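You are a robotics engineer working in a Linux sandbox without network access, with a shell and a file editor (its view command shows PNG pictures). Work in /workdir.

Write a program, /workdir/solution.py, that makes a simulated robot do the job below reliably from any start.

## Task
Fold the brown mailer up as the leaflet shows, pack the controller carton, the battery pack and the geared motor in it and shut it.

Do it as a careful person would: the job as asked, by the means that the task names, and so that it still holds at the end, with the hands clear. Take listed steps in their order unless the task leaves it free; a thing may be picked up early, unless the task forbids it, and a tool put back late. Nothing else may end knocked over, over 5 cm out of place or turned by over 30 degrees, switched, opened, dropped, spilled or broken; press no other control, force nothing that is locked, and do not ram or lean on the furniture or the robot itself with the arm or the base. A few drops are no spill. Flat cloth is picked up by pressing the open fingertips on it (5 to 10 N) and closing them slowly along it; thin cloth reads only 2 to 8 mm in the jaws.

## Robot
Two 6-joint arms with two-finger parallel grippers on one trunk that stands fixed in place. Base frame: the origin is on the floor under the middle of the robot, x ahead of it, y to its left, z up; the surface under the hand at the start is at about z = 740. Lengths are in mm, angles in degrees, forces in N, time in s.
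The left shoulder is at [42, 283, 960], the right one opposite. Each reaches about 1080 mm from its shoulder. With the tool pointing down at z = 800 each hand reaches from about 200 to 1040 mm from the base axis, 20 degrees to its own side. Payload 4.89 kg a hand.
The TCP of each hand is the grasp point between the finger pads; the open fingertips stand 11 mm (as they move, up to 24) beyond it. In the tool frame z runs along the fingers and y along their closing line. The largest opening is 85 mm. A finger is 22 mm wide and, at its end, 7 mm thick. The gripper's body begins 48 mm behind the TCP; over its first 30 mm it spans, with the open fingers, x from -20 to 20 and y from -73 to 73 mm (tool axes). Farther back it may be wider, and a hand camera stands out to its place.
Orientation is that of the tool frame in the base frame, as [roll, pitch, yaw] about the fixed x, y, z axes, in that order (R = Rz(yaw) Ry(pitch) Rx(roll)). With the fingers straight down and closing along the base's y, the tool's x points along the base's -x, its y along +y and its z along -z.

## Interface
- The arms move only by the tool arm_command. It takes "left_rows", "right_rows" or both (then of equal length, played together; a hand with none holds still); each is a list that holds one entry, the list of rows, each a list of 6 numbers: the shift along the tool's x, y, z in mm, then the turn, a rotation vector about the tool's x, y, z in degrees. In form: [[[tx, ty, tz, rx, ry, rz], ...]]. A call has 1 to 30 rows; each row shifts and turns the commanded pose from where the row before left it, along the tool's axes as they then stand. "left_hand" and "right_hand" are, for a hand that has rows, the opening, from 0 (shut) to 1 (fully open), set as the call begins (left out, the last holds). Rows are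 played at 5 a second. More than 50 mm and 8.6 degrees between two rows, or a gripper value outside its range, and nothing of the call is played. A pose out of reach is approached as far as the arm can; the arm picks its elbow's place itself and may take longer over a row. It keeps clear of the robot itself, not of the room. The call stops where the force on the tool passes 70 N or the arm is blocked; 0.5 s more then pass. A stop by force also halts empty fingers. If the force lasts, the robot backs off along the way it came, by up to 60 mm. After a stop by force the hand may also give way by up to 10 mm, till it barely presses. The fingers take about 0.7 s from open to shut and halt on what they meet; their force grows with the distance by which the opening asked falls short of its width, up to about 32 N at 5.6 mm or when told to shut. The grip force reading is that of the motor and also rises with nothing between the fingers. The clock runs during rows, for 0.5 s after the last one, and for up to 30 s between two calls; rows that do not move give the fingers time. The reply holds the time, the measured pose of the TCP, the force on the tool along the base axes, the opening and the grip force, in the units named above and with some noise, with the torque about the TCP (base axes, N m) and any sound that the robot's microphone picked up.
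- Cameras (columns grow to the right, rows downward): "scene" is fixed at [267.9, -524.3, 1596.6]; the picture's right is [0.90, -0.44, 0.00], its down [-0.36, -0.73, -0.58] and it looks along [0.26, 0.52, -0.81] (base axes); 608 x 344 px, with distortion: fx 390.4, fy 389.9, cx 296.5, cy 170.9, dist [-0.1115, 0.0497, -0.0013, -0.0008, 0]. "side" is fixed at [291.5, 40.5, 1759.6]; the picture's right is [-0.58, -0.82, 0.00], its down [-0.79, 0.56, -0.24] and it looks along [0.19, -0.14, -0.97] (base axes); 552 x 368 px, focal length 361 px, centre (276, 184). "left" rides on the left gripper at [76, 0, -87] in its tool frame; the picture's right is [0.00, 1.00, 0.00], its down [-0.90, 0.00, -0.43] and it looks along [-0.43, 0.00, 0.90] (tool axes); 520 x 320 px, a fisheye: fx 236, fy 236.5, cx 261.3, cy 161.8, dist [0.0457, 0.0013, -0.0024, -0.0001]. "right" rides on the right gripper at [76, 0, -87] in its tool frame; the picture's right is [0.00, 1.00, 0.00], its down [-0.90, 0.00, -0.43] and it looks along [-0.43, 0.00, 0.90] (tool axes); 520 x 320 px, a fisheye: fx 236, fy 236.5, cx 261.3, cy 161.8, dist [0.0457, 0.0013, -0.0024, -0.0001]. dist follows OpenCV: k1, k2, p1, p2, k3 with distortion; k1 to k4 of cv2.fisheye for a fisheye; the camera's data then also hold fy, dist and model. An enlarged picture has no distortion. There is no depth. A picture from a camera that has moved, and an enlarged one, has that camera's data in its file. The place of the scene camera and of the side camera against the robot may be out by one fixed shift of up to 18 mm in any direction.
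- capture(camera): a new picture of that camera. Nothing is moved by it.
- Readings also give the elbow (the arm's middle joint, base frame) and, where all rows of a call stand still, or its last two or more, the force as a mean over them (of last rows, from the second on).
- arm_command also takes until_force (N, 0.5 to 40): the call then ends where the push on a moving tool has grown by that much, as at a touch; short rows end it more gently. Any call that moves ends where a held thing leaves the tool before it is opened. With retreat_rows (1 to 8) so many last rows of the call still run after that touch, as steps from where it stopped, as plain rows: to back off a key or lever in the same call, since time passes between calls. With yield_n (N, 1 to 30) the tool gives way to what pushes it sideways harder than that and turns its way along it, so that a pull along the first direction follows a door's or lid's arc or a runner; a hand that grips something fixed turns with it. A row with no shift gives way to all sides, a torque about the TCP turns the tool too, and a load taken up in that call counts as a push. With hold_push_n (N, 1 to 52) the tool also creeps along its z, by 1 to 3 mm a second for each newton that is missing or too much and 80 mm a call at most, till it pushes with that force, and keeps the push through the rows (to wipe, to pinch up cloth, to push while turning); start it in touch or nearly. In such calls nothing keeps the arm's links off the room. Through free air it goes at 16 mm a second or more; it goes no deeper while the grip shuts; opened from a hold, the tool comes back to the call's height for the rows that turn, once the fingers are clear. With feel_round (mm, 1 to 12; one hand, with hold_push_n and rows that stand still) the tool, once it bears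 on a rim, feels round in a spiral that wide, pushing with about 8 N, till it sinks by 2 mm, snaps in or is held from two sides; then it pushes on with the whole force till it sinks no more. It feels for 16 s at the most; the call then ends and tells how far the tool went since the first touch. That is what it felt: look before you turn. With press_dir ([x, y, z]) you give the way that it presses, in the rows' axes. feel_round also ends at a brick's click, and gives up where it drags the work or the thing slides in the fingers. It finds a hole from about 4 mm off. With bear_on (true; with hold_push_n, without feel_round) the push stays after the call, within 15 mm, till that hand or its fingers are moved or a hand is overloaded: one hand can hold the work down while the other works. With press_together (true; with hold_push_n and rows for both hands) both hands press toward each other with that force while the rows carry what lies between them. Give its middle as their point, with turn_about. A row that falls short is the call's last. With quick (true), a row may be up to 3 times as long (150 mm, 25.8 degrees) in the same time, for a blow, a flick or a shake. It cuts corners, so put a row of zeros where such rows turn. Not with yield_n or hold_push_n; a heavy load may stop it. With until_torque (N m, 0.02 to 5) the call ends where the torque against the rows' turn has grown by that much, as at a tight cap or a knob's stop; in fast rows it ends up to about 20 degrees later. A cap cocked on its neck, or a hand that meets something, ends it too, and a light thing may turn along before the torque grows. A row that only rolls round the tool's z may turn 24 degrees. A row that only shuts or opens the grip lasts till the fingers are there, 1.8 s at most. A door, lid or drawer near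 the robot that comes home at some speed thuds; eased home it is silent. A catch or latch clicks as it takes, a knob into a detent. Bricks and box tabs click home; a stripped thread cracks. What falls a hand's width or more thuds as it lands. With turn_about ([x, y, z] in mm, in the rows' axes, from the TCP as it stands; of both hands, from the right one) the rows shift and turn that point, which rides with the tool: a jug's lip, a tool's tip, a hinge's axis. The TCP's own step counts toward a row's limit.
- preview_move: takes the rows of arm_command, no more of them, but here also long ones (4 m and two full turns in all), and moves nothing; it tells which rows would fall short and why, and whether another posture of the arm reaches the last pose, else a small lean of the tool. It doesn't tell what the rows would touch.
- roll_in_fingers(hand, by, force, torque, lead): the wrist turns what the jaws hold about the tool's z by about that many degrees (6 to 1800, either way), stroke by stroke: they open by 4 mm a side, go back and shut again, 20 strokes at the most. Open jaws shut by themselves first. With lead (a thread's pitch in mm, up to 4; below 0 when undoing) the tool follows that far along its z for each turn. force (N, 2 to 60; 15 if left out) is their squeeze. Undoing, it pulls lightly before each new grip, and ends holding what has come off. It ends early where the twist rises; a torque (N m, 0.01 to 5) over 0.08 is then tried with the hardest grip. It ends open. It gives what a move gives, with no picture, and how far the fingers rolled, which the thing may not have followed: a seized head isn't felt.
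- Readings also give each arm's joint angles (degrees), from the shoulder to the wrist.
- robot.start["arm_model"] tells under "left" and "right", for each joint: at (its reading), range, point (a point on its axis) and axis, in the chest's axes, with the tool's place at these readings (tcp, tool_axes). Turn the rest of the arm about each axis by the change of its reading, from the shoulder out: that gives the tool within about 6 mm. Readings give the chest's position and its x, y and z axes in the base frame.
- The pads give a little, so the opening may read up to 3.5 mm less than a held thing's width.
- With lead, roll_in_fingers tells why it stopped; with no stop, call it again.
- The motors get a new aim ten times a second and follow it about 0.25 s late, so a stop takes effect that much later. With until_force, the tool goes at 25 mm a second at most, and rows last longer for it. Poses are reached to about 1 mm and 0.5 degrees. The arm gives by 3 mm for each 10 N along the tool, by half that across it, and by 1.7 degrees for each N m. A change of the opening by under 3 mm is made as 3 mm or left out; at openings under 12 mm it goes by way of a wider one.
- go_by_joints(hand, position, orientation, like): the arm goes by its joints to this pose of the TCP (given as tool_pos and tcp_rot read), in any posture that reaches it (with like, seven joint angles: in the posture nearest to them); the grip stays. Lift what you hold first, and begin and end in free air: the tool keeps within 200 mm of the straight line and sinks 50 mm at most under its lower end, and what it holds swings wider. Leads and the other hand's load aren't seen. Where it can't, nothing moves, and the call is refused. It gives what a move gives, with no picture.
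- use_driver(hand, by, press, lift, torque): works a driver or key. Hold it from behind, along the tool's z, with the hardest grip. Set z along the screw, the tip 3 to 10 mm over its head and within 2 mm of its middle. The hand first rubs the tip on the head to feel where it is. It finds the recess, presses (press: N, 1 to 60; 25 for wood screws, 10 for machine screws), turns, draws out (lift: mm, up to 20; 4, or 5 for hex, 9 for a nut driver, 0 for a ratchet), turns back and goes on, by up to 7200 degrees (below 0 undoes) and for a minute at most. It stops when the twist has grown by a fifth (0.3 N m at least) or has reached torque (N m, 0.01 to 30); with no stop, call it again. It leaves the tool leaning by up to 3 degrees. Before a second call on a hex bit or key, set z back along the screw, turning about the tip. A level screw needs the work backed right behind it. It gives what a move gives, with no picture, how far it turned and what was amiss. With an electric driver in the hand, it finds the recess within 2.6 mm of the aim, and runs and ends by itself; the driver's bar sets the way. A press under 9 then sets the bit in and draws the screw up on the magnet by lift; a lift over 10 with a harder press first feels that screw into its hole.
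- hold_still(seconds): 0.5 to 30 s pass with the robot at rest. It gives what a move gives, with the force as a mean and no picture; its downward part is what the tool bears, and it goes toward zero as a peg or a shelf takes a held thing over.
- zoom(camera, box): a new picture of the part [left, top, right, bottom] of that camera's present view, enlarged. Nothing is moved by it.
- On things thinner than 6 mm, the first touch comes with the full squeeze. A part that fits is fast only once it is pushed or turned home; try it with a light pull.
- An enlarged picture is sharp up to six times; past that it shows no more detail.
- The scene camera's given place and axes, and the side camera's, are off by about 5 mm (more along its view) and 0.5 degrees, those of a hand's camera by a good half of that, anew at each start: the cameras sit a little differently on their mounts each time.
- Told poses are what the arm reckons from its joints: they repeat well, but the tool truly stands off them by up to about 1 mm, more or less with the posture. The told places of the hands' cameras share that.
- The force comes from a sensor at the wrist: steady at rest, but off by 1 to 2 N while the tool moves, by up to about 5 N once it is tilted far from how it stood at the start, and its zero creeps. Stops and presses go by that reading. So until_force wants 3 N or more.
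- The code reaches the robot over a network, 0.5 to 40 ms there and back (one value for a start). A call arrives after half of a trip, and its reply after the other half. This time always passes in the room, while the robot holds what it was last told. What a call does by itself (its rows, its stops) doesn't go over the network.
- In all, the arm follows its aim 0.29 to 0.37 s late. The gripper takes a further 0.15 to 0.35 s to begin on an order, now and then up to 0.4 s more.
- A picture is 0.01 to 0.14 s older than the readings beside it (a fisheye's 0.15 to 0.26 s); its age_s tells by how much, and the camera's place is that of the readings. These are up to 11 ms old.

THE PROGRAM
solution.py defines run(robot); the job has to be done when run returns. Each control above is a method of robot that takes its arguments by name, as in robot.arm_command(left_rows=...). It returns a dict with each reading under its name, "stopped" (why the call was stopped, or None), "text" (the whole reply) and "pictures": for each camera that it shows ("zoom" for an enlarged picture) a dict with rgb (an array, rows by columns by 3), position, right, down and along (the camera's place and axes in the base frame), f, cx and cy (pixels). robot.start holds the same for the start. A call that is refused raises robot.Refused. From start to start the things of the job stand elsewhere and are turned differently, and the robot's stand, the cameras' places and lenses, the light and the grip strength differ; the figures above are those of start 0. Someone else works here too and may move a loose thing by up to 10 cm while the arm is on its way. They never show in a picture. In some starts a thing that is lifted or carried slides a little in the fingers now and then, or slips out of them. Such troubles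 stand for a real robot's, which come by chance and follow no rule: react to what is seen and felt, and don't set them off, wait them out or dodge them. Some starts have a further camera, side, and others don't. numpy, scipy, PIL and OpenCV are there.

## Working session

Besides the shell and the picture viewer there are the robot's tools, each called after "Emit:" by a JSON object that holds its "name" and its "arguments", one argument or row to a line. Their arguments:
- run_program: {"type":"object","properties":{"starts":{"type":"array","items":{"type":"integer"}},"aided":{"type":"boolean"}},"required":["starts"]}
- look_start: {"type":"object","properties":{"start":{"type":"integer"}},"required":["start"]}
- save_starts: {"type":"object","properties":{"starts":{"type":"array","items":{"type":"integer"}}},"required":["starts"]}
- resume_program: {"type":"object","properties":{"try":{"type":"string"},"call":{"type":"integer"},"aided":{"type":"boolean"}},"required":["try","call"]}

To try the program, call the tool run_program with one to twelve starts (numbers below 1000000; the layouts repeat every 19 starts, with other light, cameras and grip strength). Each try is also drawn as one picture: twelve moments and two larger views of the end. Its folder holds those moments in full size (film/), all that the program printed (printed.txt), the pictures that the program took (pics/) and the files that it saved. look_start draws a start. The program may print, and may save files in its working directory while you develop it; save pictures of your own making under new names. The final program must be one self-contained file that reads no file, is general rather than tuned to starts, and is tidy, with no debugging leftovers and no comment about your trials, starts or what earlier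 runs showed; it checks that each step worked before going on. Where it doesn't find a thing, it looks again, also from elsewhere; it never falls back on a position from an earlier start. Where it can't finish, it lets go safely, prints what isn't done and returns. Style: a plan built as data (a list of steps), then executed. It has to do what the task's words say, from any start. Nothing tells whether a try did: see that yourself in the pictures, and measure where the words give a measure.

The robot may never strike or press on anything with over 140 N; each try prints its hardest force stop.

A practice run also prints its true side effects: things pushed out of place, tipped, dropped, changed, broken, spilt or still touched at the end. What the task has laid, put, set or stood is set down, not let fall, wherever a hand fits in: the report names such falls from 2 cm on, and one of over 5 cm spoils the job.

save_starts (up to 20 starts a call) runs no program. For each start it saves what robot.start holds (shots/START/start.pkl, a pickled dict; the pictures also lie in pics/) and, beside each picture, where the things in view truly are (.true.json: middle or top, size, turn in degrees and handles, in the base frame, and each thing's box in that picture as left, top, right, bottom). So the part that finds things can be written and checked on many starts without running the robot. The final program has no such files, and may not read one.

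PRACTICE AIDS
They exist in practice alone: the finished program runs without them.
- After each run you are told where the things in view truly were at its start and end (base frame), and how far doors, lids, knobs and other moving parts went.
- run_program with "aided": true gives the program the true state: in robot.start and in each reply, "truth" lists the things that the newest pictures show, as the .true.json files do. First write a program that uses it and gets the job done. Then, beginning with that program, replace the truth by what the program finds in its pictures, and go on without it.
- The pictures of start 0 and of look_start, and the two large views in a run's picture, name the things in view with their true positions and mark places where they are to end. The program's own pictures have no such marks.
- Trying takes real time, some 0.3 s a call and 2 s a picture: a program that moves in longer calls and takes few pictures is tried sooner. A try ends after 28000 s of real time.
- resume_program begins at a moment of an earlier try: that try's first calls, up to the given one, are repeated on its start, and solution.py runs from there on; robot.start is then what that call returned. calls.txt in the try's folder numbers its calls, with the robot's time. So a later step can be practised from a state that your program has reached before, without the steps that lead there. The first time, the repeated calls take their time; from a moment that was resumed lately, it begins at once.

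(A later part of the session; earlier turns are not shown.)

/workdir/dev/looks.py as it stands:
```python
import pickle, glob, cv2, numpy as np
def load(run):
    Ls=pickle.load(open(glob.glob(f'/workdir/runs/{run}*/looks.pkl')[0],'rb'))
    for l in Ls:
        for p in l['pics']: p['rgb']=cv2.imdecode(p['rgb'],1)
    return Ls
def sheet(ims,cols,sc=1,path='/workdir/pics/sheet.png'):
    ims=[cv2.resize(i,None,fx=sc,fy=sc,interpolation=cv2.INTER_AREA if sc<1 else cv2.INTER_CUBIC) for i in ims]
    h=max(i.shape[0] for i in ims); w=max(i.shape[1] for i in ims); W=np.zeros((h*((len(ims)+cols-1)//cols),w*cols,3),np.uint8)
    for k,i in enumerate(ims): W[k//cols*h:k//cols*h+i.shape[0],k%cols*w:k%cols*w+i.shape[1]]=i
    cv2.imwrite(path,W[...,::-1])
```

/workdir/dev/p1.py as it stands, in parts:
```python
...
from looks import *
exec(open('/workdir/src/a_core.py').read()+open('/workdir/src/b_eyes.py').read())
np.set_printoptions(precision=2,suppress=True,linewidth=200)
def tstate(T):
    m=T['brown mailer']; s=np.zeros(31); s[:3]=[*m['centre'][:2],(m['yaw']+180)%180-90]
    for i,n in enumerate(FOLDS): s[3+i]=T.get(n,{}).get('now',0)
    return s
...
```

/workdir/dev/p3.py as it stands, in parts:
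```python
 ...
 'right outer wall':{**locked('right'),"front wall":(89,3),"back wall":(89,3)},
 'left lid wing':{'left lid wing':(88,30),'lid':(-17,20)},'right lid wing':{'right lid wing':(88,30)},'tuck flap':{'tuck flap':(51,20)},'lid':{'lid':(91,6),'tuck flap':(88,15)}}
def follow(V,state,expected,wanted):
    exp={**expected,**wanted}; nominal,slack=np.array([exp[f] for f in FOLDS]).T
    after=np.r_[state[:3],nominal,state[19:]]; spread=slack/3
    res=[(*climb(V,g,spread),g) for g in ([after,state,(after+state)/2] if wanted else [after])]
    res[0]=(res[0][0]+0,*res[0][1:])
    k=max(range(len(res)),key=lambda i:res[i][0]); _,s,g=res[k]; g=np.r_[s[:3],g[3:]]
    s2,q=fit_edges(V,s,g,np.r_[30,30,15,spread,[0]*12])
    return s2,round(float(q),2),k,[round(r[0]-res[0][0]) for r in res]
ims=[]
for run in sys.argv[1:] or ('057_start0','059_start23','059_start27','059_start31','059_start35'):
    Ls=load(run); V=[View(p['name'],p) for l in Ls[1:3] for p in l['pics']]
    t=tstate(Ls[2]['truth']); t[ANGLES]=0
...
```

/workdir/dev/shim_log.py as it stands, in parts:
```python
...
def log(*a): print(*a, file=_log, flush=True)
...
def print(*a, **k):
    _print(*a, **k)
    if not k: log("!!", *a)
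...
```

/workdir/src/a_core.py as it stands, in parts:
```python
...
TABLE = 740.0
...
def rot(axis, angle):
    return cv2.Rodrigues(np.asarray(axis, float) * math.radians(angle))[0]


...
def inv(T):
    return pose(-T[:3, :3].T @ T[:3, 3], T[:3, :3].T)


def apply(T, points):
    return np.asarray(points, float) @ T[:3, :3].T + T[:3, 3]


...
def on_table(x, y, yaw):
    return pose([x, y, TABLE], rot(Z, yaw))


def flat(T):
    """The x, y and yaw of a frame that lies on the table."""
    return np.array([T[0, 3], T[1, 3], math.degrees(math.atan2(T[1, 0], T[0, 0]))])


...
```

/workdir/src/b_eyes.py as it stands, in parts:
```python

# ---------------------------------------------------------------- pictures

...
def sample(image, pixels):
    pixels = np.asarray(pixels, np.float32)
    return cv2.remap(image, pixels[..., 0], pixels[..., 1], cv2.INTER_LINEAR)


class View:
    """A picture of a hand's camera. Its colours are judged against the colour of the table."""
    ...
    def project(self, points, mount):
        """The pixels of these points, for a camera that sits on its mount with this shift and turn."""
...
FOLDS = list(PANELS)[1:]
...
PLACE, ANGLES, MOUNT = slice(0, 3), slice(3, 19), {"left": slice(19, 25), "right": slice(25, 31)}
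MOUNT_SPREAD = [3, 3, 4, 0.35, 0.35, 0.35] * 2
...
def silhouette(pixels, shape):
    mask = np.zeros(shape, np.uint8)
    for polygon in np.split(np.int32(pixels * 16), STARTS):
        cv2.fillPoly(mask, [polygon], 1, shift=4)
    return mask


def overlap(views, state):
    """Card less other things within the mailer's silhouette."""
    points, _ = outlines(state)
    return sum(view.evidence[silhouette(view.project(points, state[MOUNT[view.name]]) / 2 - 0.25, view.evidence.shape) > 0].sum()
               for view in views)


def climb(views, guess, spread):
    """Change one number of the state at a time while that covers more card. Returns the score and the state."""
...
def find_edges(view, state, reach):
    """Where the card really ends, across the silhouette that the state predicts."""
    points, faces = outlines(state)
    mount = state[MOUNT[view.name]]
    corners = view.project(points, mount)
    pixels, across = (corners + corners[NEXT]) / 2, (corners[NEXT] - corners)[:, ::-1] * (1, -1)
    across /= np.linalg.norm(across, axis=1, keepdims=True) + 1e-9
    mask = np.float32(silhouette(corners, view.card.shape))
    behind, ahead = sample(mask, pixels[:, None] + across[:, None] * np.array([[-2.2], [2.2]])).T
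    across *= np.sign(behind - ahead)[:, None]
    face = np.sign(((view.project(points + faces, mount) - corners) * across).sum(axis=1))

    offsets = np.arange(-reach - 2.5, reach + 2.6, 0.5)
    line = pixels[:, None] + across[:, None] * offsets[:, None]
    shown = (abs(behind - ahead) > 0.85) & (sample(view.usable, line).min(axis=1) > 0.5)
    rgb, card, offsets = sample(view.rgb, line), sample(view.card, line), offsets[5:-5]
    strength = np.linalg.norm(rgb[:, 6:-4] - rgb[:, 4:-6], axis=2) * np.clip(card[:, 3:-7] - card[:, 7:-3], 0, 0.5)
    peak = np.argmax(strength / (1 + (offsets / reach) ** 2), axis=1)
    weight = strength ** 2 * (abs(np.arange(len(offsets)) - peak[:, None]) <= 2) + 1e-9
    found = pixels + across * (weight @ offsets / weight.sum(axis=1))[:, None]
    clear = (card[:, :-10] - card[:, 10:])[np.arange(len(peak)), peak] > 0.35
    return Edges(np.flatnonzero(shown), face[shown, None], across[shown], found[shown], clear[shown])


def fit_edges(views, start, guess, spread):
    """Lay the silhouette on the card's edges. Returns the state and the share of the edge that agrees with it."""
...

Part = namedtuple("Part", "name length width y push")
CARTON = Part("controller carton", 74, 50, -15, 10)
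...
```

View /workdir/pics/sheet.png

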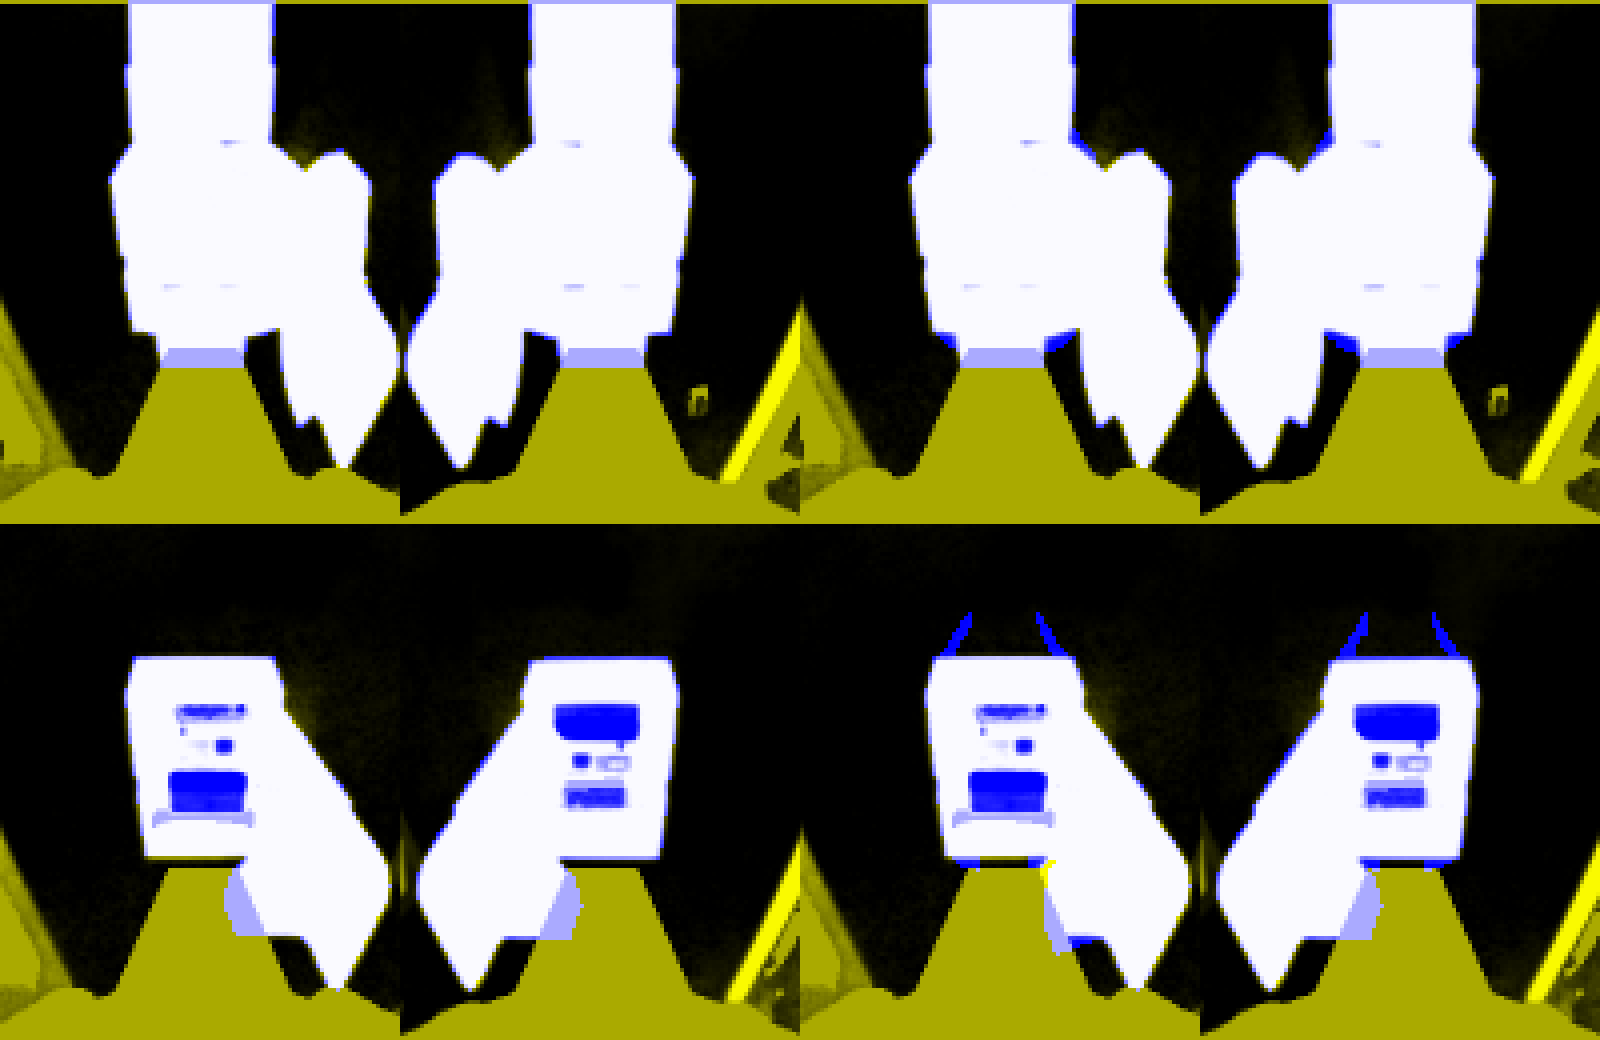

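```bash
cd /workdir && python - <<'E'
s=open('src/b_eyes.py').read()
old=s[s.index("    mask = np.float32(silhouette(corners"):s.index("    face = np.sign(")]
s=s.replace(old,'''    mask = np.float32(silhouette(3 * corners, 3 * np.array(view.card.shape)))
    covered = sample(mask, 3 * (pixels[:, None] + across[:, None] * np.array([[-2.2], [-0.7], [0.7], [2.2]]))) @ [1, 1, -1, -1]
    across *= np.sign(covered)[:, None]
''')
s=s.replace("shown = (abs(behind - ahead) > 0.85) &","shown = (abs(covered) > 1.8) &")
open('src/b_eyes.py','w').write(s)
s=open('dev/p3.py').read()
a=s.index('def follow'); b=s.index('ims=[]')
s=s[:a]+'''def follow(V,state,expected,wanted):
    before,_=np.array([expected[f] for f in FOLDS]).T; after,slack=np.array([{**expected,**wanted}[f] for f in FOLDS]).T
    res=[]
    for share in (1,.5,0) if wanted else (1,):
        g=np.r_[state[:3],before+share*(after-before),state[19:]]; spread=np.where((share<1)&(abs(after-before)>5),10,slack/3)
        _,s=climb(V,g,spread); g[:3]=s[:3]
        s,q=fit_edges(V,s,g,np.r_[30,30,15,spread,[0]*12]); res.append((overlap(V,s)+(share==1)*BONUS,s,q))
    k=max(range(len(res)),key=lambda i:res[i][0])
    return res[k][1],round(float(res[k][2]),2),k,[round(r[0]-res[0][0]) for r in res]
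BONUS=30
'''+s[b:]
s=s.replace("'lid':{'lid':(91,6),'tuck flap':(88,15)}","'lid':{'lid':(91,9),'tuck flap':(88,15),'back wall':(91,3)}")
open('dev/p3.py','w').write(s)
E
cd dev && python p3.py 057_start0 059_start27 059_start31 059_start35 | awk '/undone/{u=$0; sub(/ +undone: /,"",u); next}{print $0, " U" u; u=""}'
```

```text
057_start0 [1.8  0.6  0.61] 1.0 [-0.64 -0.9   2.24 -0.13  0.43 -0.22  0.26  2.12  4.43 -0.12  0.37 -0.08]  U
FAIL   3 front wall [1.7 0.7 0.6] 1.0 2 [0, -35, 85] 0.6s   U(1.0, 2, [0, -43, 80])
   4 front wall [ 1.7  0.4 -0.3] 0.99 0 [0, -29, -260] 0.7s   U(1.0, 2, [0, -34, 83])
   5 back wall [ 1.4 -1.  -0.2] 0.92 0 [0, -4686, -459] 0.9s bw=68/74 l=23/13 tf=-4/-1 lbe=5/-0 rbe=6/-0 rlw=4/0  U(1.0, 2, [0, 3250, 3253])
   6 None [ 1.4 -0.6 -0.1] 0.94 0 [0] 0.2s   U
   7 None [1.6 0.5 0.3] 0.96 0 [0] 0.2s   U
   8 right back ear [ 1.8 -0.   0.1] 0.97 0 [0, -62, -73] 0.7s   U(0.96, 2, [0, -9, 150])
   9 left back ear [1.7 0.7 0.1] 0.98 0 [0, -54, -70] 0.8s   U(0.97, 2, [0, 78, 144])
   10 c [1.6 0.1 0.4] 0.98 0 [0, -29, -27] 0.7s   U(0.98, 0, [0, -13, -11])
FAIL   11 left outer wall [ 1.2 -0.1  0.6] 0.9 1 [0, 166, 107] 0.8s rbe=89/86  U(0.98, 2, [0, 578, 585])
FAIL   12 left outer wall [1.  0.8 0.5] 0.93 1 [0, 190, -101] 0.8s liw=48/63 rbe=82/73  U(0.9, 1, [0, 165, 113])
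FAIL   13 left outer wall [ 1.5  0.2 -0.4] 0.95 1 [0, 210, 196] 0.8s lbe=87/96 llw=4/-0 liw=51/63 rbe=79/69  U(0.93, 1, [0, 194, -94])
059_start27 [-0.94 -0.1  -0.38] 0.99 [ 1.39  0.34  2.48 -0.44 -0.07 -0.27  1.64  1.44 -3.49 -0.01  0.14 -0.2 ]  U
   3 front wall [-1.5  0.   0.4] 0.99 0 [0, -26, -331] 0.8s   U(1.0, 0, [0, -26, -26])
   4 back wall [-2.2  0.3  0.3] 0.9 0 [0, -294, -1784] 0.8s   U(0.98, 1, [0, 2891, 2891])
   6 None [-2.1  0.2  0.3] 0.91 0 [0] 0.2s   U
   7 None [-0.8  0.9  0. ] 0.9 0 [0] 0.2s   U
   8 right back ear [-1.4  1.5 -0.1] 0.89 0 [0, -53, -60] 0.7s   U(0.9, 2, [0, -20, 150])
   9 left back ear [-0.8  0.9  0. ] 0.93 0 [0, -61, -71] 0.7s lfe=91/87 lbe=88/85  U(0.89, 2, [0, 64, 147])
   10 c [-0.8  0.8 -0. ] 0.95 0 [0, -27, -23] 0.6s   U(0.93, 2, [0, 8, 16])
   11 left outer wall [-1.3  0.7  0.4] 0.96 0 [0, -30, -33] 0.6s   U(0.95, 1, [0, 653, 647])
   12 right outer wall [-0.9 -0.   0. ] 0.97 0 [0, -33, -68] 0.5s   U(0.96, 2, [0, 752, 827])
   15 None [-0.8 -0.1  0. ] 0.96 0 [0] 0.1s   U
   18 None [-0.8 -0.   0.1] 0.97 0 [0] 0.1s   U
   21 None [-1.   0.1  0.1] 0.98 0 [0] 0.1s   U
   22 left lid wing [-1. -0.  0.] 0.98 0 [0, -42, -54] 0.4s   U(0.98, 2, [0, 446, 449])
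   23 right lid wing [-1.7  0.5 -0.2] 0.99 0 [0, -30, -44] 0.4s   U(0.98, 2, [0, 291, 292])
   24 tuck flap [-1.3  0.1 -0.4] 1.0 0 [0, -101, -105] 0.5s   U(0.97, 0, [0, -31, -28])
   25 lid [-1.   0.  -0.2] 0.99 0 [0, -304, -288] 0.4s   U(1.0, 2, [0, 1288, 1288])
059_start31 [ 0.42 -0.72 -0.21] 1.0 [ 1.49  3.57  0.43  0.11  0.11 -0.1  -0.16  2.34 -2.94  0.06  0.24 -0.24]  U
   3 front wall [ 1.  -0.8  0.4] 1.0 0 [0, -30, -547] 0.7s   U(1.0, 2, [0, 455, 458])
   4 back wall [ 1.2 -1.4 -0.2] 0.96 0 [0, -524, -6103] 0.8s   U(1.0, 1, [0, 3639, 3634])
   6 None [ 1.3 -1.4 -0.2] 0.96 0 [0] 0.2s   U
   7 None [0.9 0.5 0.3] 0.95 0 [0] 0.2s   U
   8 right back ear [ 0.8 -0.5  0. ] 0.98 0 [0, -55, -73] 0.7s   U(0.95, 2, [0, 85, 151])
   9 left back ear [ 0.8 -0.7  0. ] 0.99 0 [0, -54, -71] 0.6s   U(0.98, 2, [0, 84, 150])
   10 c [ 1.4 -0.2  0.1] 0.99 0 [0, -29, -29] 0.6s lbe=89/85  U(0.99, 2, [0, -7, 0])
   11 left outer wall [ 1.2 -0.3  0.3] 0.95 0 [0, -33, -1659] 0.6s   U(0.99, 2, [0, 550, 622])
   12 right outer wall [ 1.3 -0.5  0.1] 0.93 0 [0, -37, -71] 0.5s   U(0.95, 2, [0, 890, 926])
   15 None [ 1.6 -0.4 -0. ] 0.94 0 [0] 0.1s   U
   18 None [ 1.8 -0.3  0. ] 0.94 0 [0] 0.1s   U
   21 None [ 1.6 -0.3  0. ] 0.94 0 [0] 0.1s   U
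   22 left lid wing [ 1.4 -0.4  0.3] 0.99 0 [0, -40, -54] 0.5s   U(0.93, 2, [0, 432, 435])
   23 right lid wing [ 1.3 -0.7  0.1] 0.99 0 [0, -42, -47] 0.4s   U(0.99, 2, [0, 285, 290])
   24 tuck flap [ 1.1 -0.4 -0.3] 1.0 0 [0, -93, -93] 0.5s   U(0.99, 0, [0, -37, -40])
   25 lid [ 0.4 -0.3 -0.3] 1.0 0 [0, -303, -284] 0.4s   U(1.0, 2, [0, 1229, 1231])
059_start35 [-0.83 -0.17 -0.18] 0.98 [-1.56  2.13  2.01  0.23 -0.22  0.34  1.81  1.08 -0.93  0.08  0.11  0.05]  U
   3 front wall [-0.7  0.1 -0.5] 0.98 0 [0, -34, -434] 0.6s   U(0.96, 2, [0, -43, 170])
   4 back wall [-0.5  0.2  0.3] 0.91 0 [0, -2899, -4212] 0.9s   U(0.97, 0, [0, -51, -54])
   6 None [-1.2  0.2  0.3] 0.89 0 [0] 0.2s   U
   8 None [-0.8  0.3  0.3] 0.92 0 [0] 0.2s   U
   9 None [-0.4 -0.2  0. ] 0.93 0 [0] 0.3s   U
   10 right back ear [-0.8 -0.8 -0. ] 0.95 0 [0, -53, -71] 0.8s rbe=89/86  U(0.93, 2, [0, 84, 165])
   11 left back ear [-0.8 -0.7 -0.5] 0.96 0 [0, -59, -81] 0.7s   U(0.95, 2, [0, 86, 149])
   12 c [-0.6  0.2  0.2] 0.96 0 [0, -29, -27] 0.7s rbe=89/85  U(0.96, 0, [0, -17, -19])
FAIL   13 left outer wall [-1.2 -0.2  0.1] 0.88 2 [0, 13, 526] 0.7s low=30/17 lwt=11/59 liw=14/2 rbe=91/85  U(0.96, 2, [0, 609, 615])
FAIL   14 left outer wall [-1.5 -0.8 -0.5] 0.87 2 [0, 355, 373] 0.8s lwt=11/63 liw=13/1 rbe=91/86  U(0.92, 1, [0, 549, 522])
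FAIL   15 left outer wall [-0.8  0.3 -0.3] 0.91 1 [0, 357, 352] 0.7s lwt=48/64 liw=47/1 rbe=90/86  U(0.87, 2, [0, 356, 369])
```

```bash
cd /workdir/dev && cat > p5.py <<'E'
from p1 import *
H={'controller carton':18,'battery pack':12,'geared motor':12}; ims={n:[] for n in H}
for run in ('057_start0','058_start0','059_start23','059_start27','059_start31','059_start35'):
    Ls=load(run)
    for l in Ls:
        if l['tag'] not in('survey','part'): continue
        for p in l['pics']:
            v=View(p['name'],p)
            for n in ([l['part']] if 'part' in l else H):
                t=l['truth'].get(n) or Ls[2]['truth'][n]
                if l['tag']=='survey' and (p['name']=='left')!=(t['centre'][1]>0): continue
                g=np.mgrid[-50:50,-60:60].astype(float); P=apply(on_table(*t['centre'][:2],t['yaw']),np.c_[g[1].ravel(),-g[0].ravel(),np.full(g[0].size,H[n])])
                px=v.project(P,np.zeros(6)).reshape(100,120,2); ims[n].append(np.uint8(np.clip(np.exp(sample(v.tint,px))*150,0,255)))
print([len(v) for v in ims.values()], [Ls[2]['truth'][n] for n in H])
allims=[]
for v in ims.values(): allims+=(v+[v[0]*0]*16)[:16]
sheet(allims,8,1.9)
E
python p5.py
```

```text
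[12, 14, 11] [{'name': 'controller carton', 'centre': [531.0, -316.0, 749.0], 'size': [74.0, 50.0, 18.0], 'yaw': 46.0, 'tilt': 0, 'foot_top_z': [740.0, 758.0]}, {'name': 'battery pack', 'centre': [575.0, 194.0, 749.0], 'size': [68.0, 33.0, 18.0], 'yaw': -70.0, 'tilt': 0, 'foot_top_z': [740.0, 758.0]}, {'name': 'geared motor', 'centre': [594.0, 318.0, 749.0], 'size': [66.0, 36.0, 19.0], 'yaw': 18.0, 'tilt': 0, 'foot_top_z': [740.0, 759.0]}]
```

View /workdir/pics/sheet.png

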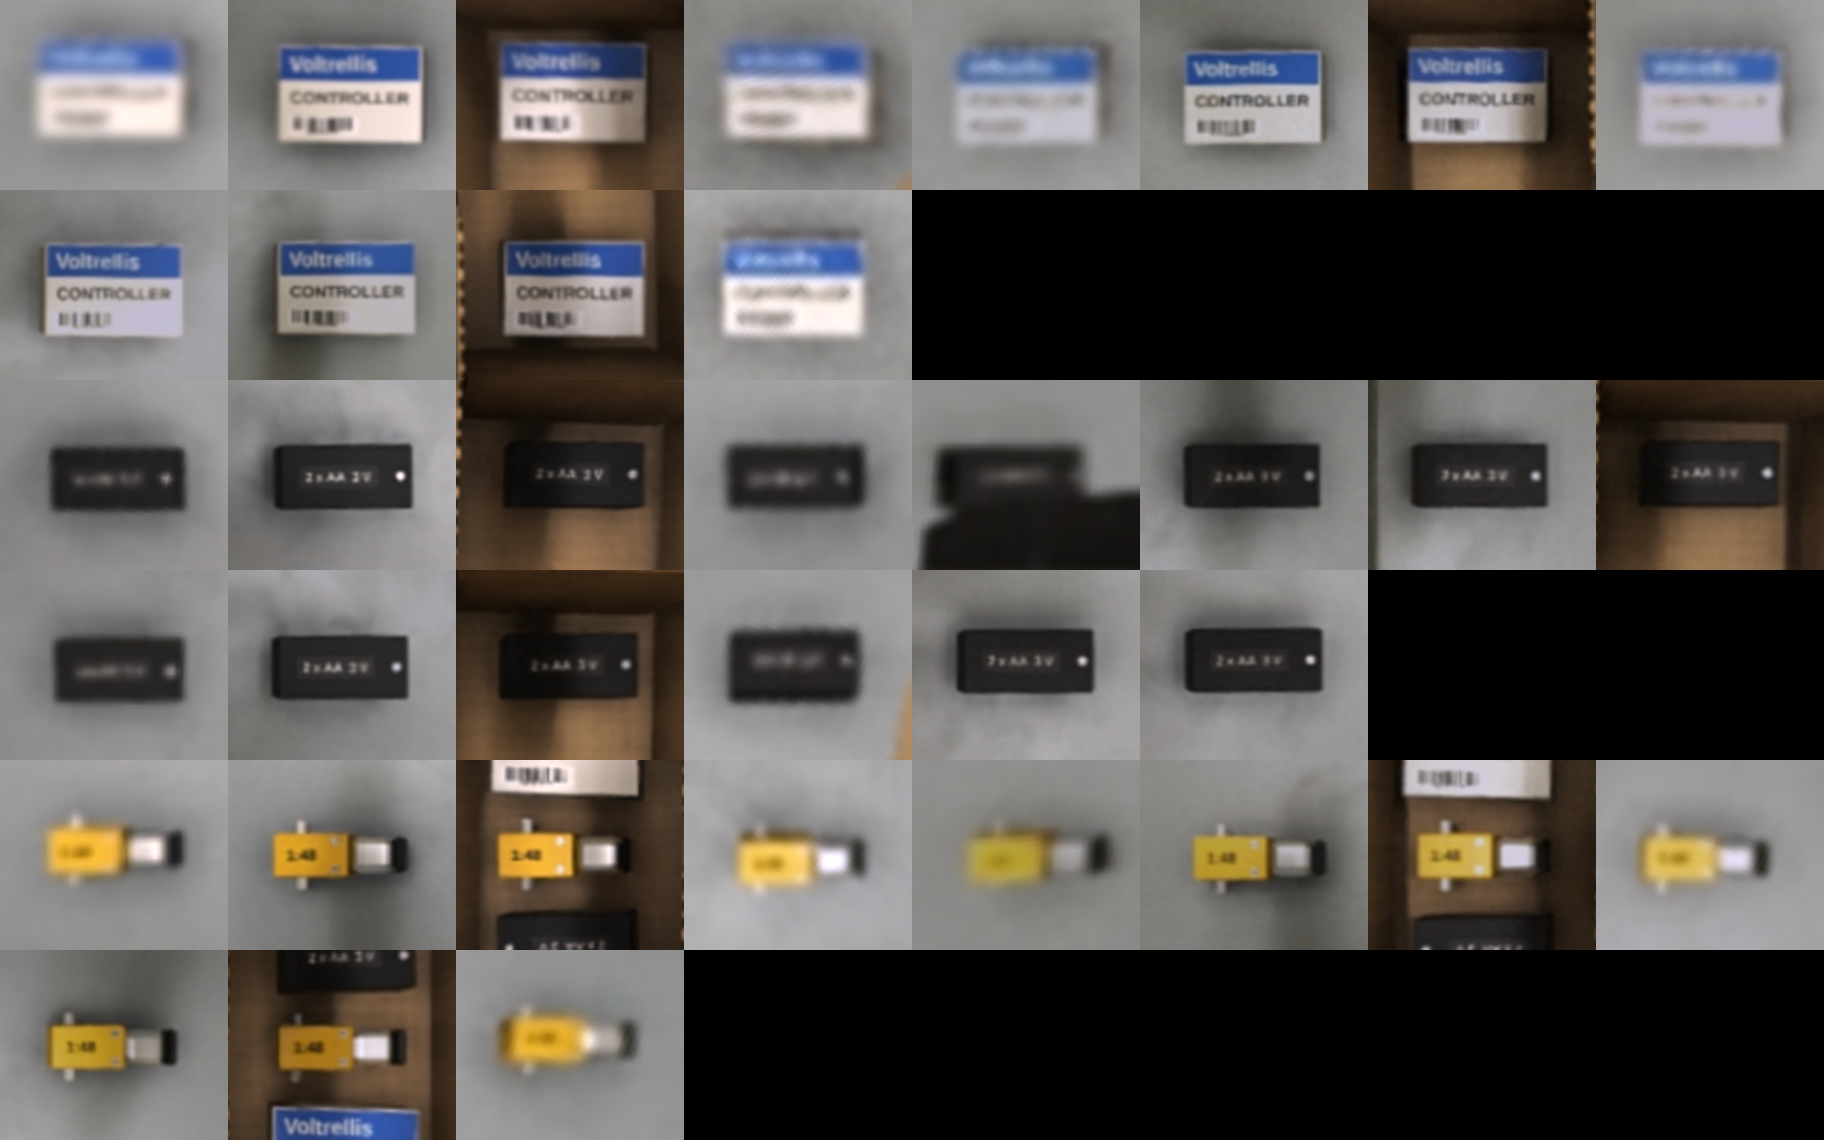

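```bash
cd /workdir && python - <<'E'
s=open('src/b_eyes.py').read()
s=s[:s.index('Part = namedtuple')]+'''# ---------------------------------------------------------------- finding the parts

# Each part is known by one coloured patch on its top. "middle" leads from the patch to the part's middle.
# In the mailer a part is set down at "y" and then pushed sideways until the finger is at "push".
Part = namedtuple("Part", "name width colour patch middle y push")
CARTON = Part("controller carton", 50, lambda r, g, b: b - r > 0.5, (72, 17), (0, 16), -15, 10)
BATTERY = Part("battery pack", 33, lambda r, g, b: (g < -0.7) & (r - b < 0.6), (69, 34), (0, 0), 25, 25)
MOTOR = Part("geared motor", 22.5, lambda r, g, b: (g - b > 0.95) & (g > -0.7), (38, 23), (14, 0), 7.5, None)
PARTS = CARTON, BATTERY, MOTOR

MAP_STEP = 1.5
MAP = np.moveaxis(np.mgrid[170:1000:MAP_STEP, -680:680:MAP_STEP, TABLE + 16:TABLE + 17][..., 0], 0, -1)


def sightings(view, mount):
    """Yield every patch that could be a part's: the part, its frame, and how far off the patch's size is."""
    pixels = view.project(MAP.reshape(-1, 3), mount).reshape(*MAP.shape[:2], 2)
    tint = cv2.split(sample(view.tint, pixels))
    detail = abs(tint[1] - cv2.blur(tint[1], (7, 7))) * (1 - sample(view.card, pixels))
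    for part in PARTS:
        mask = cv2.morphologyEx(np.uint8(part.colour(*tint)), cv2.MORPH_CLOSE, np.ones((3, 3)))
        mask = cv2.morphologyEx(mask, cv2.MORPH_OPEN, np.ones((2, 2)), anchor=(0, 0)) if False else mask
        for contour in cv2.findContours(mask, cv2.RETR_EXTERNAL, cv2.CHAIN_APPROX_NONE)[0]:
            centre, sides, yaw = cv2.minAreaRect(np.float32(contour[:, 0, ::-1]))
            size = (np.sort(sides)[::-1] + 0.5) * MAP_STEP
            misfit = abs(np.log(size / part.patch)).sum() + max(0, 0.8 - cv2.contourArea(contour) / (np.prod(sides) + 1)) * 2
            if misfit < 0.5:
                yaw = (yaw + 90 * (sides[0] < sides[1]) + 90) % 180 - 90
                middle = rot(Z, yaw)[:2, :2] @ part.middle
                # The print on the carton and the can of the motor tell on which side the rest lies.
                probe = centre + np.linspace(1.4, 2.4, 14)[:, None] * middle / MAP_STEP * np.array([[[1]], [[-1]]])
                ahead, behind = sample(cv2.blur(detail, (9, 9)), probe[..., ::-1]).sum(axis=1)
                x, y = MAP[0, 0, :2] + np.array(centre) * MAP_STEP + middle * np.sign(ahead - behind)
                yield part, on_table(x, y, yaw), misfit
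'''
s=s.replace("        mask = cv2.morphologyEx(mask, cv2.MORPH_OPEN, np.ones((2, 2)), anchor=(0, 0)) if False else mask\n","")
open('src/b_eyes.py','w').write(s)
E
cat > dev/p6.py <<'E'
from p1 import *
import json,pickle
def report(tag,v,m,T,only=None):
    S=list(sightings(v,m)); o=''
    for P in PARTS:
        if only and P.name!=only or P.name not in T: continue
        t=T[P.name]; u=v.project(np.array([t['centre']]),m)[0]; c=[]
        for p,F,e in S:
            if p is P:
                d=apply(inv(on_table(*t['centre'][:2],t['yaw'])),F[:3,3]); c.append('%s(%.0f,%.0f,%.0f m%.2f)'%('' if np.hypot(*d[:2])<12 else 'X',d[0],d[1],(flat(F)[2]-t['yaw']+90)%180-90,e))
        o+=' '+P.name[0]+':'+(''.join(c) or 'none@%d,%d'%tuple(u))
    return tag+o
for run in ('057_start0','058_start0','059_start23','059_start27','059_start31','059_start35'):
    Ls=load(run)
    if run[:3]!='058':
        V=[View(p['name'],p) for l in Ls[1:3] for p in l['pics']]; t=tstate(Ls[2]['truth']); t[ANGLES]=0
        s,q=fit_edges(V,t,t,np.r_[50,50,20,[0]*16,MOUNT_SPREAD])
    out=[]
    for l in Ls:
        if l['tag'] not in('survey','part'): continue
        for p in l['pics']: out.append(report('\n  S' if l['tag']=='survey' else '\n  ' *(len(out)==2),View(p['name'],p),s[MOUNT[p['name']]],l['truth'] if 'part' in l else Ls[2]['truth'],l.get('part')))
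    print(run,''.join(out))
for k in range(19):
    st=pickle.load(open(f'/workdir/shots/{k}/start.pkl','rb')); T={}
    for f in glob.glob(f'/workdir/shots/{k}/**/*.true.json',recursive=True):
        j=json.load(open(f)); j=j if isinstance(j,list) else j.get('things') or j.get('truth')
        T.update({t['name']:t for t in j})
    print(k,*[report('|',View(n,st['pictures'][n]),np.zeros(6),T) for n in('left','right')])
E
cd dev; python p6.py
```

```text
057_start0 
  S c:(-3,-2,1 m0.02) b:(1,-1,-1 m0.06) g:(2,1,2 m0.39)
  S c:(-2,-1,-1 m0.44) b:(5,-2,0 m0.22) g:(0,3,2 m0.32)
058_start0  c:(-1,-1,-1 m0.01) c:(-3,0,-1 m0.00)
   b:(-4,1,2 m0.13) b:none@290,136 g:(1,-0,2 m0.16) g:(-2,-1,0 m0.14)
059_start23 
  S c:none@48,145 b:(1,-0,0 m0.05) g:none@206,107
  S c:(-2,2,-4 m0.32) b:(-1,6,-0 m0.27) g:(-2,-3,-2 m0.40)
059_start27 
  S c:none@80,156 b:none@291,207 g:none@334,178
  S c:(-0,-4,1 m0.14) b:(-7,-5,0 m0.40) g:X(-1,18,59 m0.32)
   b:none@260,131 c:(-3,-3,1 m0.02) c:(-7,-1,-0 m0.05) b:(-3,2,0 m0.08) b:none@289,132 g:(1,-3,-1 m0.25) g:none@259,131
059_start31 
  S c:(-1,-3,-0 m0.19) b:(1,1,0 m0.04) g:none@278,101
  S c:(-0,-3,-1 m0.14) b:(5,0,1 m0.16) g:(-3,-5,-8 m0.25)
   c:(2,-2,-0 m0.03) c:(5,-0,0 m0.11) c:(4,-2,-1 m0.01) b:(-1,1,0 m0.06) b:none@287,135 g:(1,1,-1 m0.08) g:(1,0,0 m0.09)
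059_start35 
  S c:none@87,136 b:(0,-3,-0 m0.13) g:(-5,-1,0 m0.27)
  S c:(-1,-1,-0 m0.11) b:(4,-5,-1 m0.32) g:(-6,-6,-9 m0.22)
   b:(-2,1,-0 m0.07) b:(-1,1,0 m0.05)
0 | c:X(-11,8,-2 m0.00) b:none@309,-5 g:(1,2,2 m0.32) | c:none@250,40 b:none@525,-3 g:none@512,76
1 | c:none@-9,98 b:(-2,0,0 m0.12) g:none@284,-16 | c:none@125,-17 b:none@510,111 g:none@537,-15
2 | c:none@10,145 b:(-5,-0,2 m0.23) g:(5,7,1 m0.33) | c:(5,-1,-0 m0.05) b:none@533,113 g:none@438,209
3 | c:none@-19,54 b:none@189,-32 g:none@250,-6 | c:(-2,-2,-0 m0.07) b:(-6,8,-0 m0.42) g:(3,-1,2 m0.32)
4 | c:none@30,115 b:(3,6,-0 m0.16) g:none@280,47 | c:(-4,-3,0 m0.04) b:none@519,148 g:(0,-9,-2 m0.41)
5 | c:none@11,52 b:(4,0,-1 m0.03) g:(3,0,-2 m0.21) | c:none@218,-58 b:X(18,15,-1 m0.48) g:X(12,6,-2 m0.12)
6 | c:none@3,148 b:(1,-1,-0 m0.02) g:none@185,37 | c:(3,-1,0 m0.04) b:(4,-4,-3 m0.33) g:(-4,-3,1 m0.30)
7 | c:none@2,63 b:(-1,2,-0 m0.04) g:none@270,-25 | c:none@215,-42 b:none@501,72 g:none@516,-4
8 | c:(8,-2,1 m0.27) b:(-9,4,1 m0.13) g:(5,-2,2 m0.20) | c:(-2,0,-0 m0.02) b:(-4,-11,-1 m0.49) g:(0,10,10 m0.21)
9 | c:none@10,17 b:(-1,-2,-2 m0.06) g:none@217,-66 | c:none@242,6 b:none@512,135 g:none@502,30
10 | c:none@-34,98 b:(0,7,-0 m0.29) g:none@231,25 | c:none@94,1 b:(-10,4,1 m0.30) g:none@512,22
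11 | c:X(15,-8,-0 m0.02) b:none@212,-4 g:(5,-5,-6 m0.20) | c:(-2,-0,-0 m0.06) b:none@495,-27 g:(-6,-1,-2 m0.34)
12 | c:none@-11,6 b:none@252,-132 g:none@262,-46 | c:none@237,-46 b:none@526,-22 g:none@527,50
13 | c:none@-53,13 b:none@230,-61 g:none@139,-37 | c:none@163,-54 b:none@526,55 g:(1,-1,-7 m0.35)
14 | c:none@-3,137 b:(0,-2,3 m0.15) g:none@224,108 | c:(-5,-2,0 m0.11) b:none@514,59 g:none@508,107
15 | c:none@14,73 b:(0,-4,0 m0.07) g:none@281,-12 | c:none@257,7 b:X(-8,-24,12 m0.34) g:none@535,33
16 | c:none@-14,80 b:(-3,1,-0 m0.08) g:none@236,67 | c:(-5,-1,-1 m0.10) b:(9,-5,-2 m0.29) g:(-5,-10,-5 m0.33)
17 | c:none@0,65 b:(-1,-1,-0 m0.06) g:none@308,-32 | c:none@194,-30 b:X(-9,16,-1 m0.32) g:none@507,-6
18 | c:none@-41,14 b:none@197,-115 g:none@299,-11 | c:none@98,-96 b:none@469,-89 g:none@517,15
```

```bash
cd /workdir/dev && cat > p7.py <<'E'
from p1 import *
ims=[]
for run in ('058_start0','059_start23','059_start27','059_start31'):
    Ls=load(run)
    for l in Ls:
        if l['tag'] not in('survey','part'): continue
        for p in l['pics']:
            v=View(p['name'],p); S=[q for q,_,_ in sightings(v,np.zeros(6))]
            for P in PARTS:
                if l.get('part',P.name)!=P.name or P in S: continue
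                t=l['truth'].get(P.name) or Ls[2]['truth'][P.name]
                g=np.mgrid[-50:50,-60:60].astype(float)*1.5; Q=apply(on_table(*t['centre'][:2],t['yaw']),np.c_[g[1].ravel(),-g[0].ravel(),np.full(g[0].size,16)])
                px=v.project(Q,np.zeros(6)).reshape(100,120,2); T=sample(v.tint,px); r,g,b=cv2.split(T)
                print(run,P.name,T[50,45].round(2),T[42,60].round(2))
                ims+=[sample(p['rgb'],px),np.dstack([P.colour(r,g,b)*255]*3).astype('u1')]
sheet(ims,8,1.8)
E
python p7.py
```

```text
058_start0 battery pack [-2.15 -2.27 -2.35] [-1.64 -1.7  -1.67]
059_start23 controller carton [0.23 0.2  0.21] [-0.22 -0.09  0.15]
059_start23 geared motor [ 0.44  0.22 -0.78] [-0.23 -0.41 -0.86]
059_start27 controller carton [0.18 0.16 0.19] [0.04 0.09 0.2 ]
059_start27 battery pack [-0.78 -0.84 -0.86] [-1.24 -1.26 -1.3 ]
059_start27 geared motor [ 0.18  0.07 -0.79] [-0.15 -0.33 -1.04]
059_start27 battery pack [-1.25 -1.34 -1.42] [-1.95 -2.04 -2.1 ]
059_start27 battery pack [-1.4  -1.5  -1.54] [-1.34 -1.4  -1.4 ]
059_start27 geared motor [ 0.08 -0.14 -1.13] [-0.12 -0.4  -1.17]
059_start31 geared motor [ 0.28  0.08 -0.96] [-0.14 -0.2  -0.3 ]
059_start31 battery pack [-1.96 -2.06 -2.35] [-1.85 -1.95 -2.  ]
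```

View /workdir/pics/sheet.png

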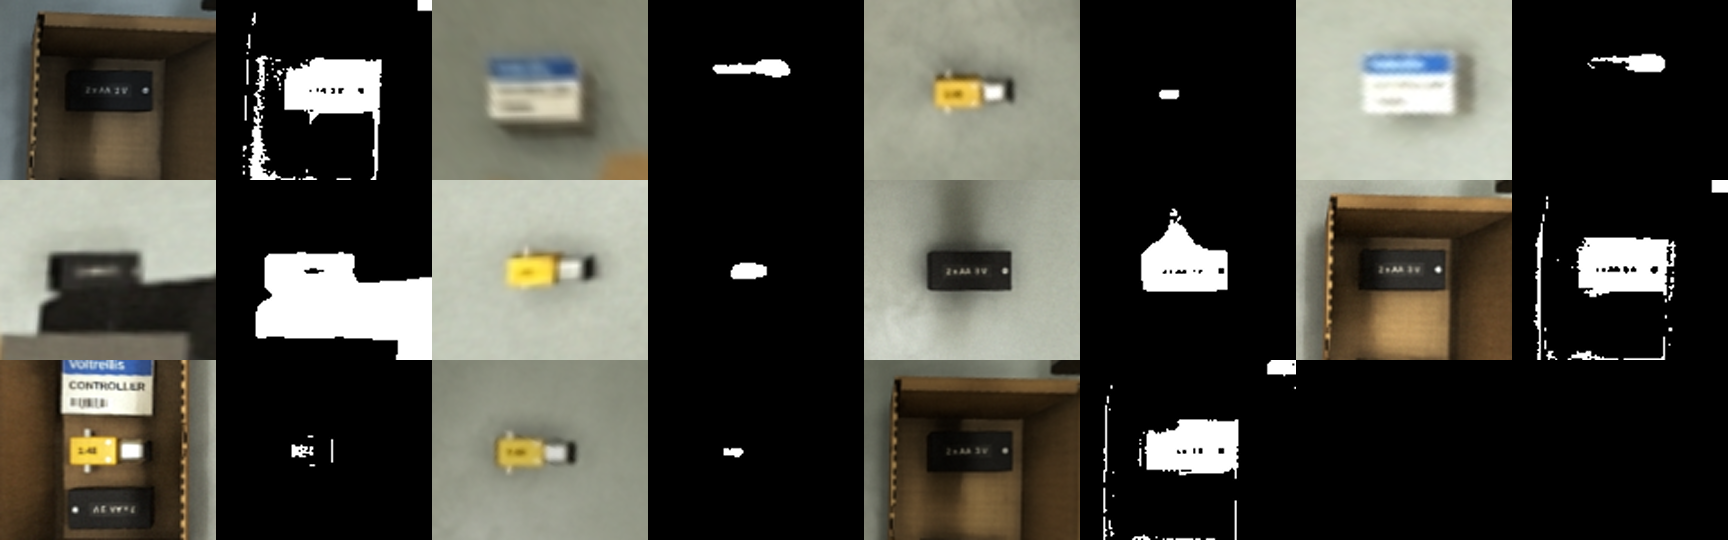

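```bash
cd /workdir && python - <<'E'
s=open('src/b_eyes.py').read()
s=s.replace("lambda r, g, b: b - r > 0.5,","lambda r, g, b: (b - r) / 0.8,")
s=s.replace("lambda r, g, b: (g < -0.7) & (r - b < 0.6),","lambda r, g, b: np.minimum(-g, 1.5) - abs(r - b) - 0.3,")
s=s.replace("lambda r, g, b: (g - b > 0.95) & (g > -0.7),","lambda r, g, b: (np.exp(g) - np.exp(b) - 0.1) / 0.55,")
a=s.index("def sightings")
s=s[:a]+'''def patches(colour, size):
    """Yield the centre, yaw and misfit of each clearly coloured patch of about that size."""
    for level in (0.3, 0.45, 0.6, 0.75, 0.9):
        mask = cv2.morphologyEx(np.uint8(colour > level), cv2.MORPH_CLOSE, np.ones((3, 3)))
        mask = cv2.morphologyEx(mask, cv2.MORPH_OPEN, np.ones((3, 3)))
        for contour in cv2.findContours(mask, cv2.RETR_EXTERNAL, cv2.CHAIN_APPROX_NONE)[0]:
            centre, sides, yaw = cv2.minAreaRect(np.float32(contour[:, 0, ::-1]))
            misfit = abs(np.log((np.sort(sides)[::-1] + 0.5) * MAP_STEP / size)).sum()
            misfit += 2 * max(0, 0.9 - cv2.contourArea(contour) / (np.prod(sides) + 1))
            if misfit < 0.55 and np.percentile(cv2.getRectSubPix(colour, (9, 9), centre[::-1]), 80) > 0.55:
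                yield np.array(centre), (yaw + 90 * (sides[0] < sides[1]) + 90) % 180 - 90, misfit


def sightings(view, mount):
    """Yield everything that looks like a part: the part, its frame and its misfit."""
    pixels = view.project(MAP.reshape(-1, 3), mount).reshape(*MAP.shape[:2], 2)
    tint = cv2.split(sample(view.tint, pixels))
    detail = cv2.blur(abs(tint[1] - cv2.blur(tint[1], (7, 7))) * (1 - sample(view.card, pixels)), (9, 9))
    for part in PARTS:
        for centre, yaw, misfit in patches(part.colour(*tint), part.patch):
            middle = rot(Z, yaw)[:2, :2] @ part.middle / MAP_STEP
            # The print on the carton and the can of the motor tell on which side of the patch the rest lies.
            probe = centre + np.linspace((1.4, -1.4), (2.4, -2.4), 14)[..., None] * middle
            ahead, behind = sample(detail, probe[..., ::-1]).sum(axis=0)
            x, y = MAP[0, 0, :2] + (centre + middle * np.sign(ahead - behind)) * MAP_STEP
            yield part, on_table(x, y, yaw), misfit
'''
open('src/b_eyes.py','w').write(s)
s=open('dev/p6.py').read()
s=s.replace("        for p,F,e in S:\n            if p is P:\n                d=apply(inv(on_table(*t['centre'][:2],t['yaw'])),F[:3,3]); c.append(","        seen=[]\n        for p,F,e in sorted(S,key=lambda x:x[2]):\n            if p is P and all(np.linalg.norm((F-G)[:2,3])>45 for G in seen):\n                seen.append(F); d=apply(inv(on_table(*t['centre'][:2],t['yaw'])),F[:3,3]); c.append(")
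s=s.replace("'' if np.hypot(*d[:2])<12 else 'X'","'' if np.hypot(*d[:2])<20 else 'X'").replace("or 'none@%d,%d'%tuple(u))","or ('none@%d,%d'%tuple(u) if 30<u[0]<490 and 12<u[1]<300 else '-'))")
open('dev/p6.py','w').write(s)
E
cd dev; python p6.py
```

```text
057_start0 
  S c:(-3,-2,0 m0.15) b:(1,-1,0 m0.02) g:(0,1,2 m0.09)
  S c:(-2,-2,-1 m0.17) b:(5,-2,-0 m0.11) g:(-0,-0,2 m0.18)
058_start0  c:(-1,-1,-0 m0.07) c:(-3,0,1 m0.02)
   b:(-3,0,1 m0.08) b:(1,1,-2 m0.06) g:(-1,-0,2 m0.06) g:(-2,-1,0 m0.02)
059_start23 
  S c:(-3,5,-1 m0.39) b:(1,-0,-0 m0.06) g:(1,-0,2 m0.22)
  S c:(-2,1,-1 m0.17) b:(-0,5,-0 m0.23) g:(-0,-2,-2 m0.16)
059_start27 
  S c:(-2,0,1 m0.25) b:none@291,207 g:(2,0,3 m0.17)
  S c:(-1,-4,0 m0.23) b:(-8,-5,1 m0.27) g:(2,0,-4 m0.39)
   b:(-1,1,-2 m0.06) c:(-3,-4,0 m0.05) c:(-7,-1,-0 m0.10) b:(-3,2,0 m0.04) b:(2,2,0 m0.06) g:(1,-3,-4 m0.02) g:(-1,-1,1 m0.06)
059_start31 
  S c:(-2,-3,-0 m0.22) b:(0,1,0 m0.06) g:(-0,0,2 m0.21)
  S c:(-0,-3,-0 m0.11) b:(6,-0,1 m0.13) g:(-1,-1,-4 m0.14)
   c:(2,-2,-0 m0.07) c:(5,-1,0 m0.02) c:(4,-2,-1 m0.01) b:(-1,1,1 m0.05) b:(1,2,-1 m0.02) g:(1,1,-0 m0.06) g:(2,1,0 m0.02)
059_start35 
  S c:(-2,-1,-1 m0.15) b:(0,-3,1 m0.12) g:(-3,-1,0 m0.18)
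  S c:(-1,-1,-1 m0.05) b:(4,-5,-2 m0.14) g:(-2,-2,-7 m0.31)
   b:(-1,0,-1 m0.03) b:(-1,1,0 m0.04)
0 | c:(-11,8,-2 m0.13) b:- g:(-0,2,2 m0.06) | c:(0,5,-1 m0.07) b:- g:(3,3,2 m0.33)
1 | c:- b:(-2,1,0 m0.03) g:- | c:- b:(7,-13,-1 m0.54) g:-
2 | c:- b:(-5,0,1 m0.06) g:(4,5,5 m0.26) | c:(5,-1,-1 m0.10) b:- g:(-8,8,2 m0.19)
3 | c:- b:- g:- | c:(-1,-1,-0 m0.07) b:(-6,8,-1 m0.29) g:(2,-2,-3 m0.16)
4 | c:(-0,3,-3 m0.49) b:(3,6,-0 m0.13) g:(-3,-0,1 m0.13) | c:(-4,-3,-1 m0.07) b:- g:(3,-4,-2 m0.25)
5 | c:- b:(4,0,-0 m0.02) g:(3,2,-2 m0.08) | c:- b:X(18,15,-1 m0.34) g:(9,3,-2 m0.17)
6 | c:- b:(1,-1,-1 m0.01) g:(1,-1,1 m0.05) | c:(3,-1,0 m0.06) b:(4,-4,-0 m0.26) g:(-7,1,1 m0.09)
7 | c:- b:(-2,1,-0 m0.03) g:- | c:- b:X(-13,-16,1 m0.36) g:-
8 | c:(6,-1,-0 m0.24) b:(-10,4,1 m0.14) g:(3,-3,2 m0.13) | c:(-2,0,-0 m0.05) b:(-5,-11,-1 m0.39) g:(-2,2,-4 m0.35)
9 | c:- b:(-1,-1,-1 m0.09) g:- | c:- b:- g:(2,-1,2 m0.26)
10 | c:- b:(0,7,-0 m0.26) g:(1,1,-2 m0.08) | c:- b:(-10,4,1 m0.23) g:-
11 | c:(15,-8,-0 m0.09) b:- g:(6,-1,-1 m0.15) | c:(-2,0,-0 m0.05) b:- g:(-7,1,7 m0.16)
12 | c:- b:- g:- | c:- b:- g:-
13 | c:- b:- g:- | c:- b:- g:(0,1,-1 m0.15)
14 | c:- b:(0,-2,-0 m0.05) g:(0,0,0 m0.13) | c:(-5,-1,0 m0.05) b:- g:(1,4,5 m0.26)
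15 | c:- b:(0,-5,0 m0.04) g:- | c:- b:X(-8,-24,13 m0.54) g:-
16 | c:- b:(-3,1,-2 m0.05) g:(0,1,0 m0.10) | c:(-5,-2,-1 m0.02) b:(9,-6,-2 m0.16) g:(-2,-6,-7 m0.25)
17 | c:- b:(-1,-1,1 m0.03) g:- | c:- b:(-9,16,-1 m0.24) g:-
18 | c:- b:- g:- | c:- b:- g:-
```

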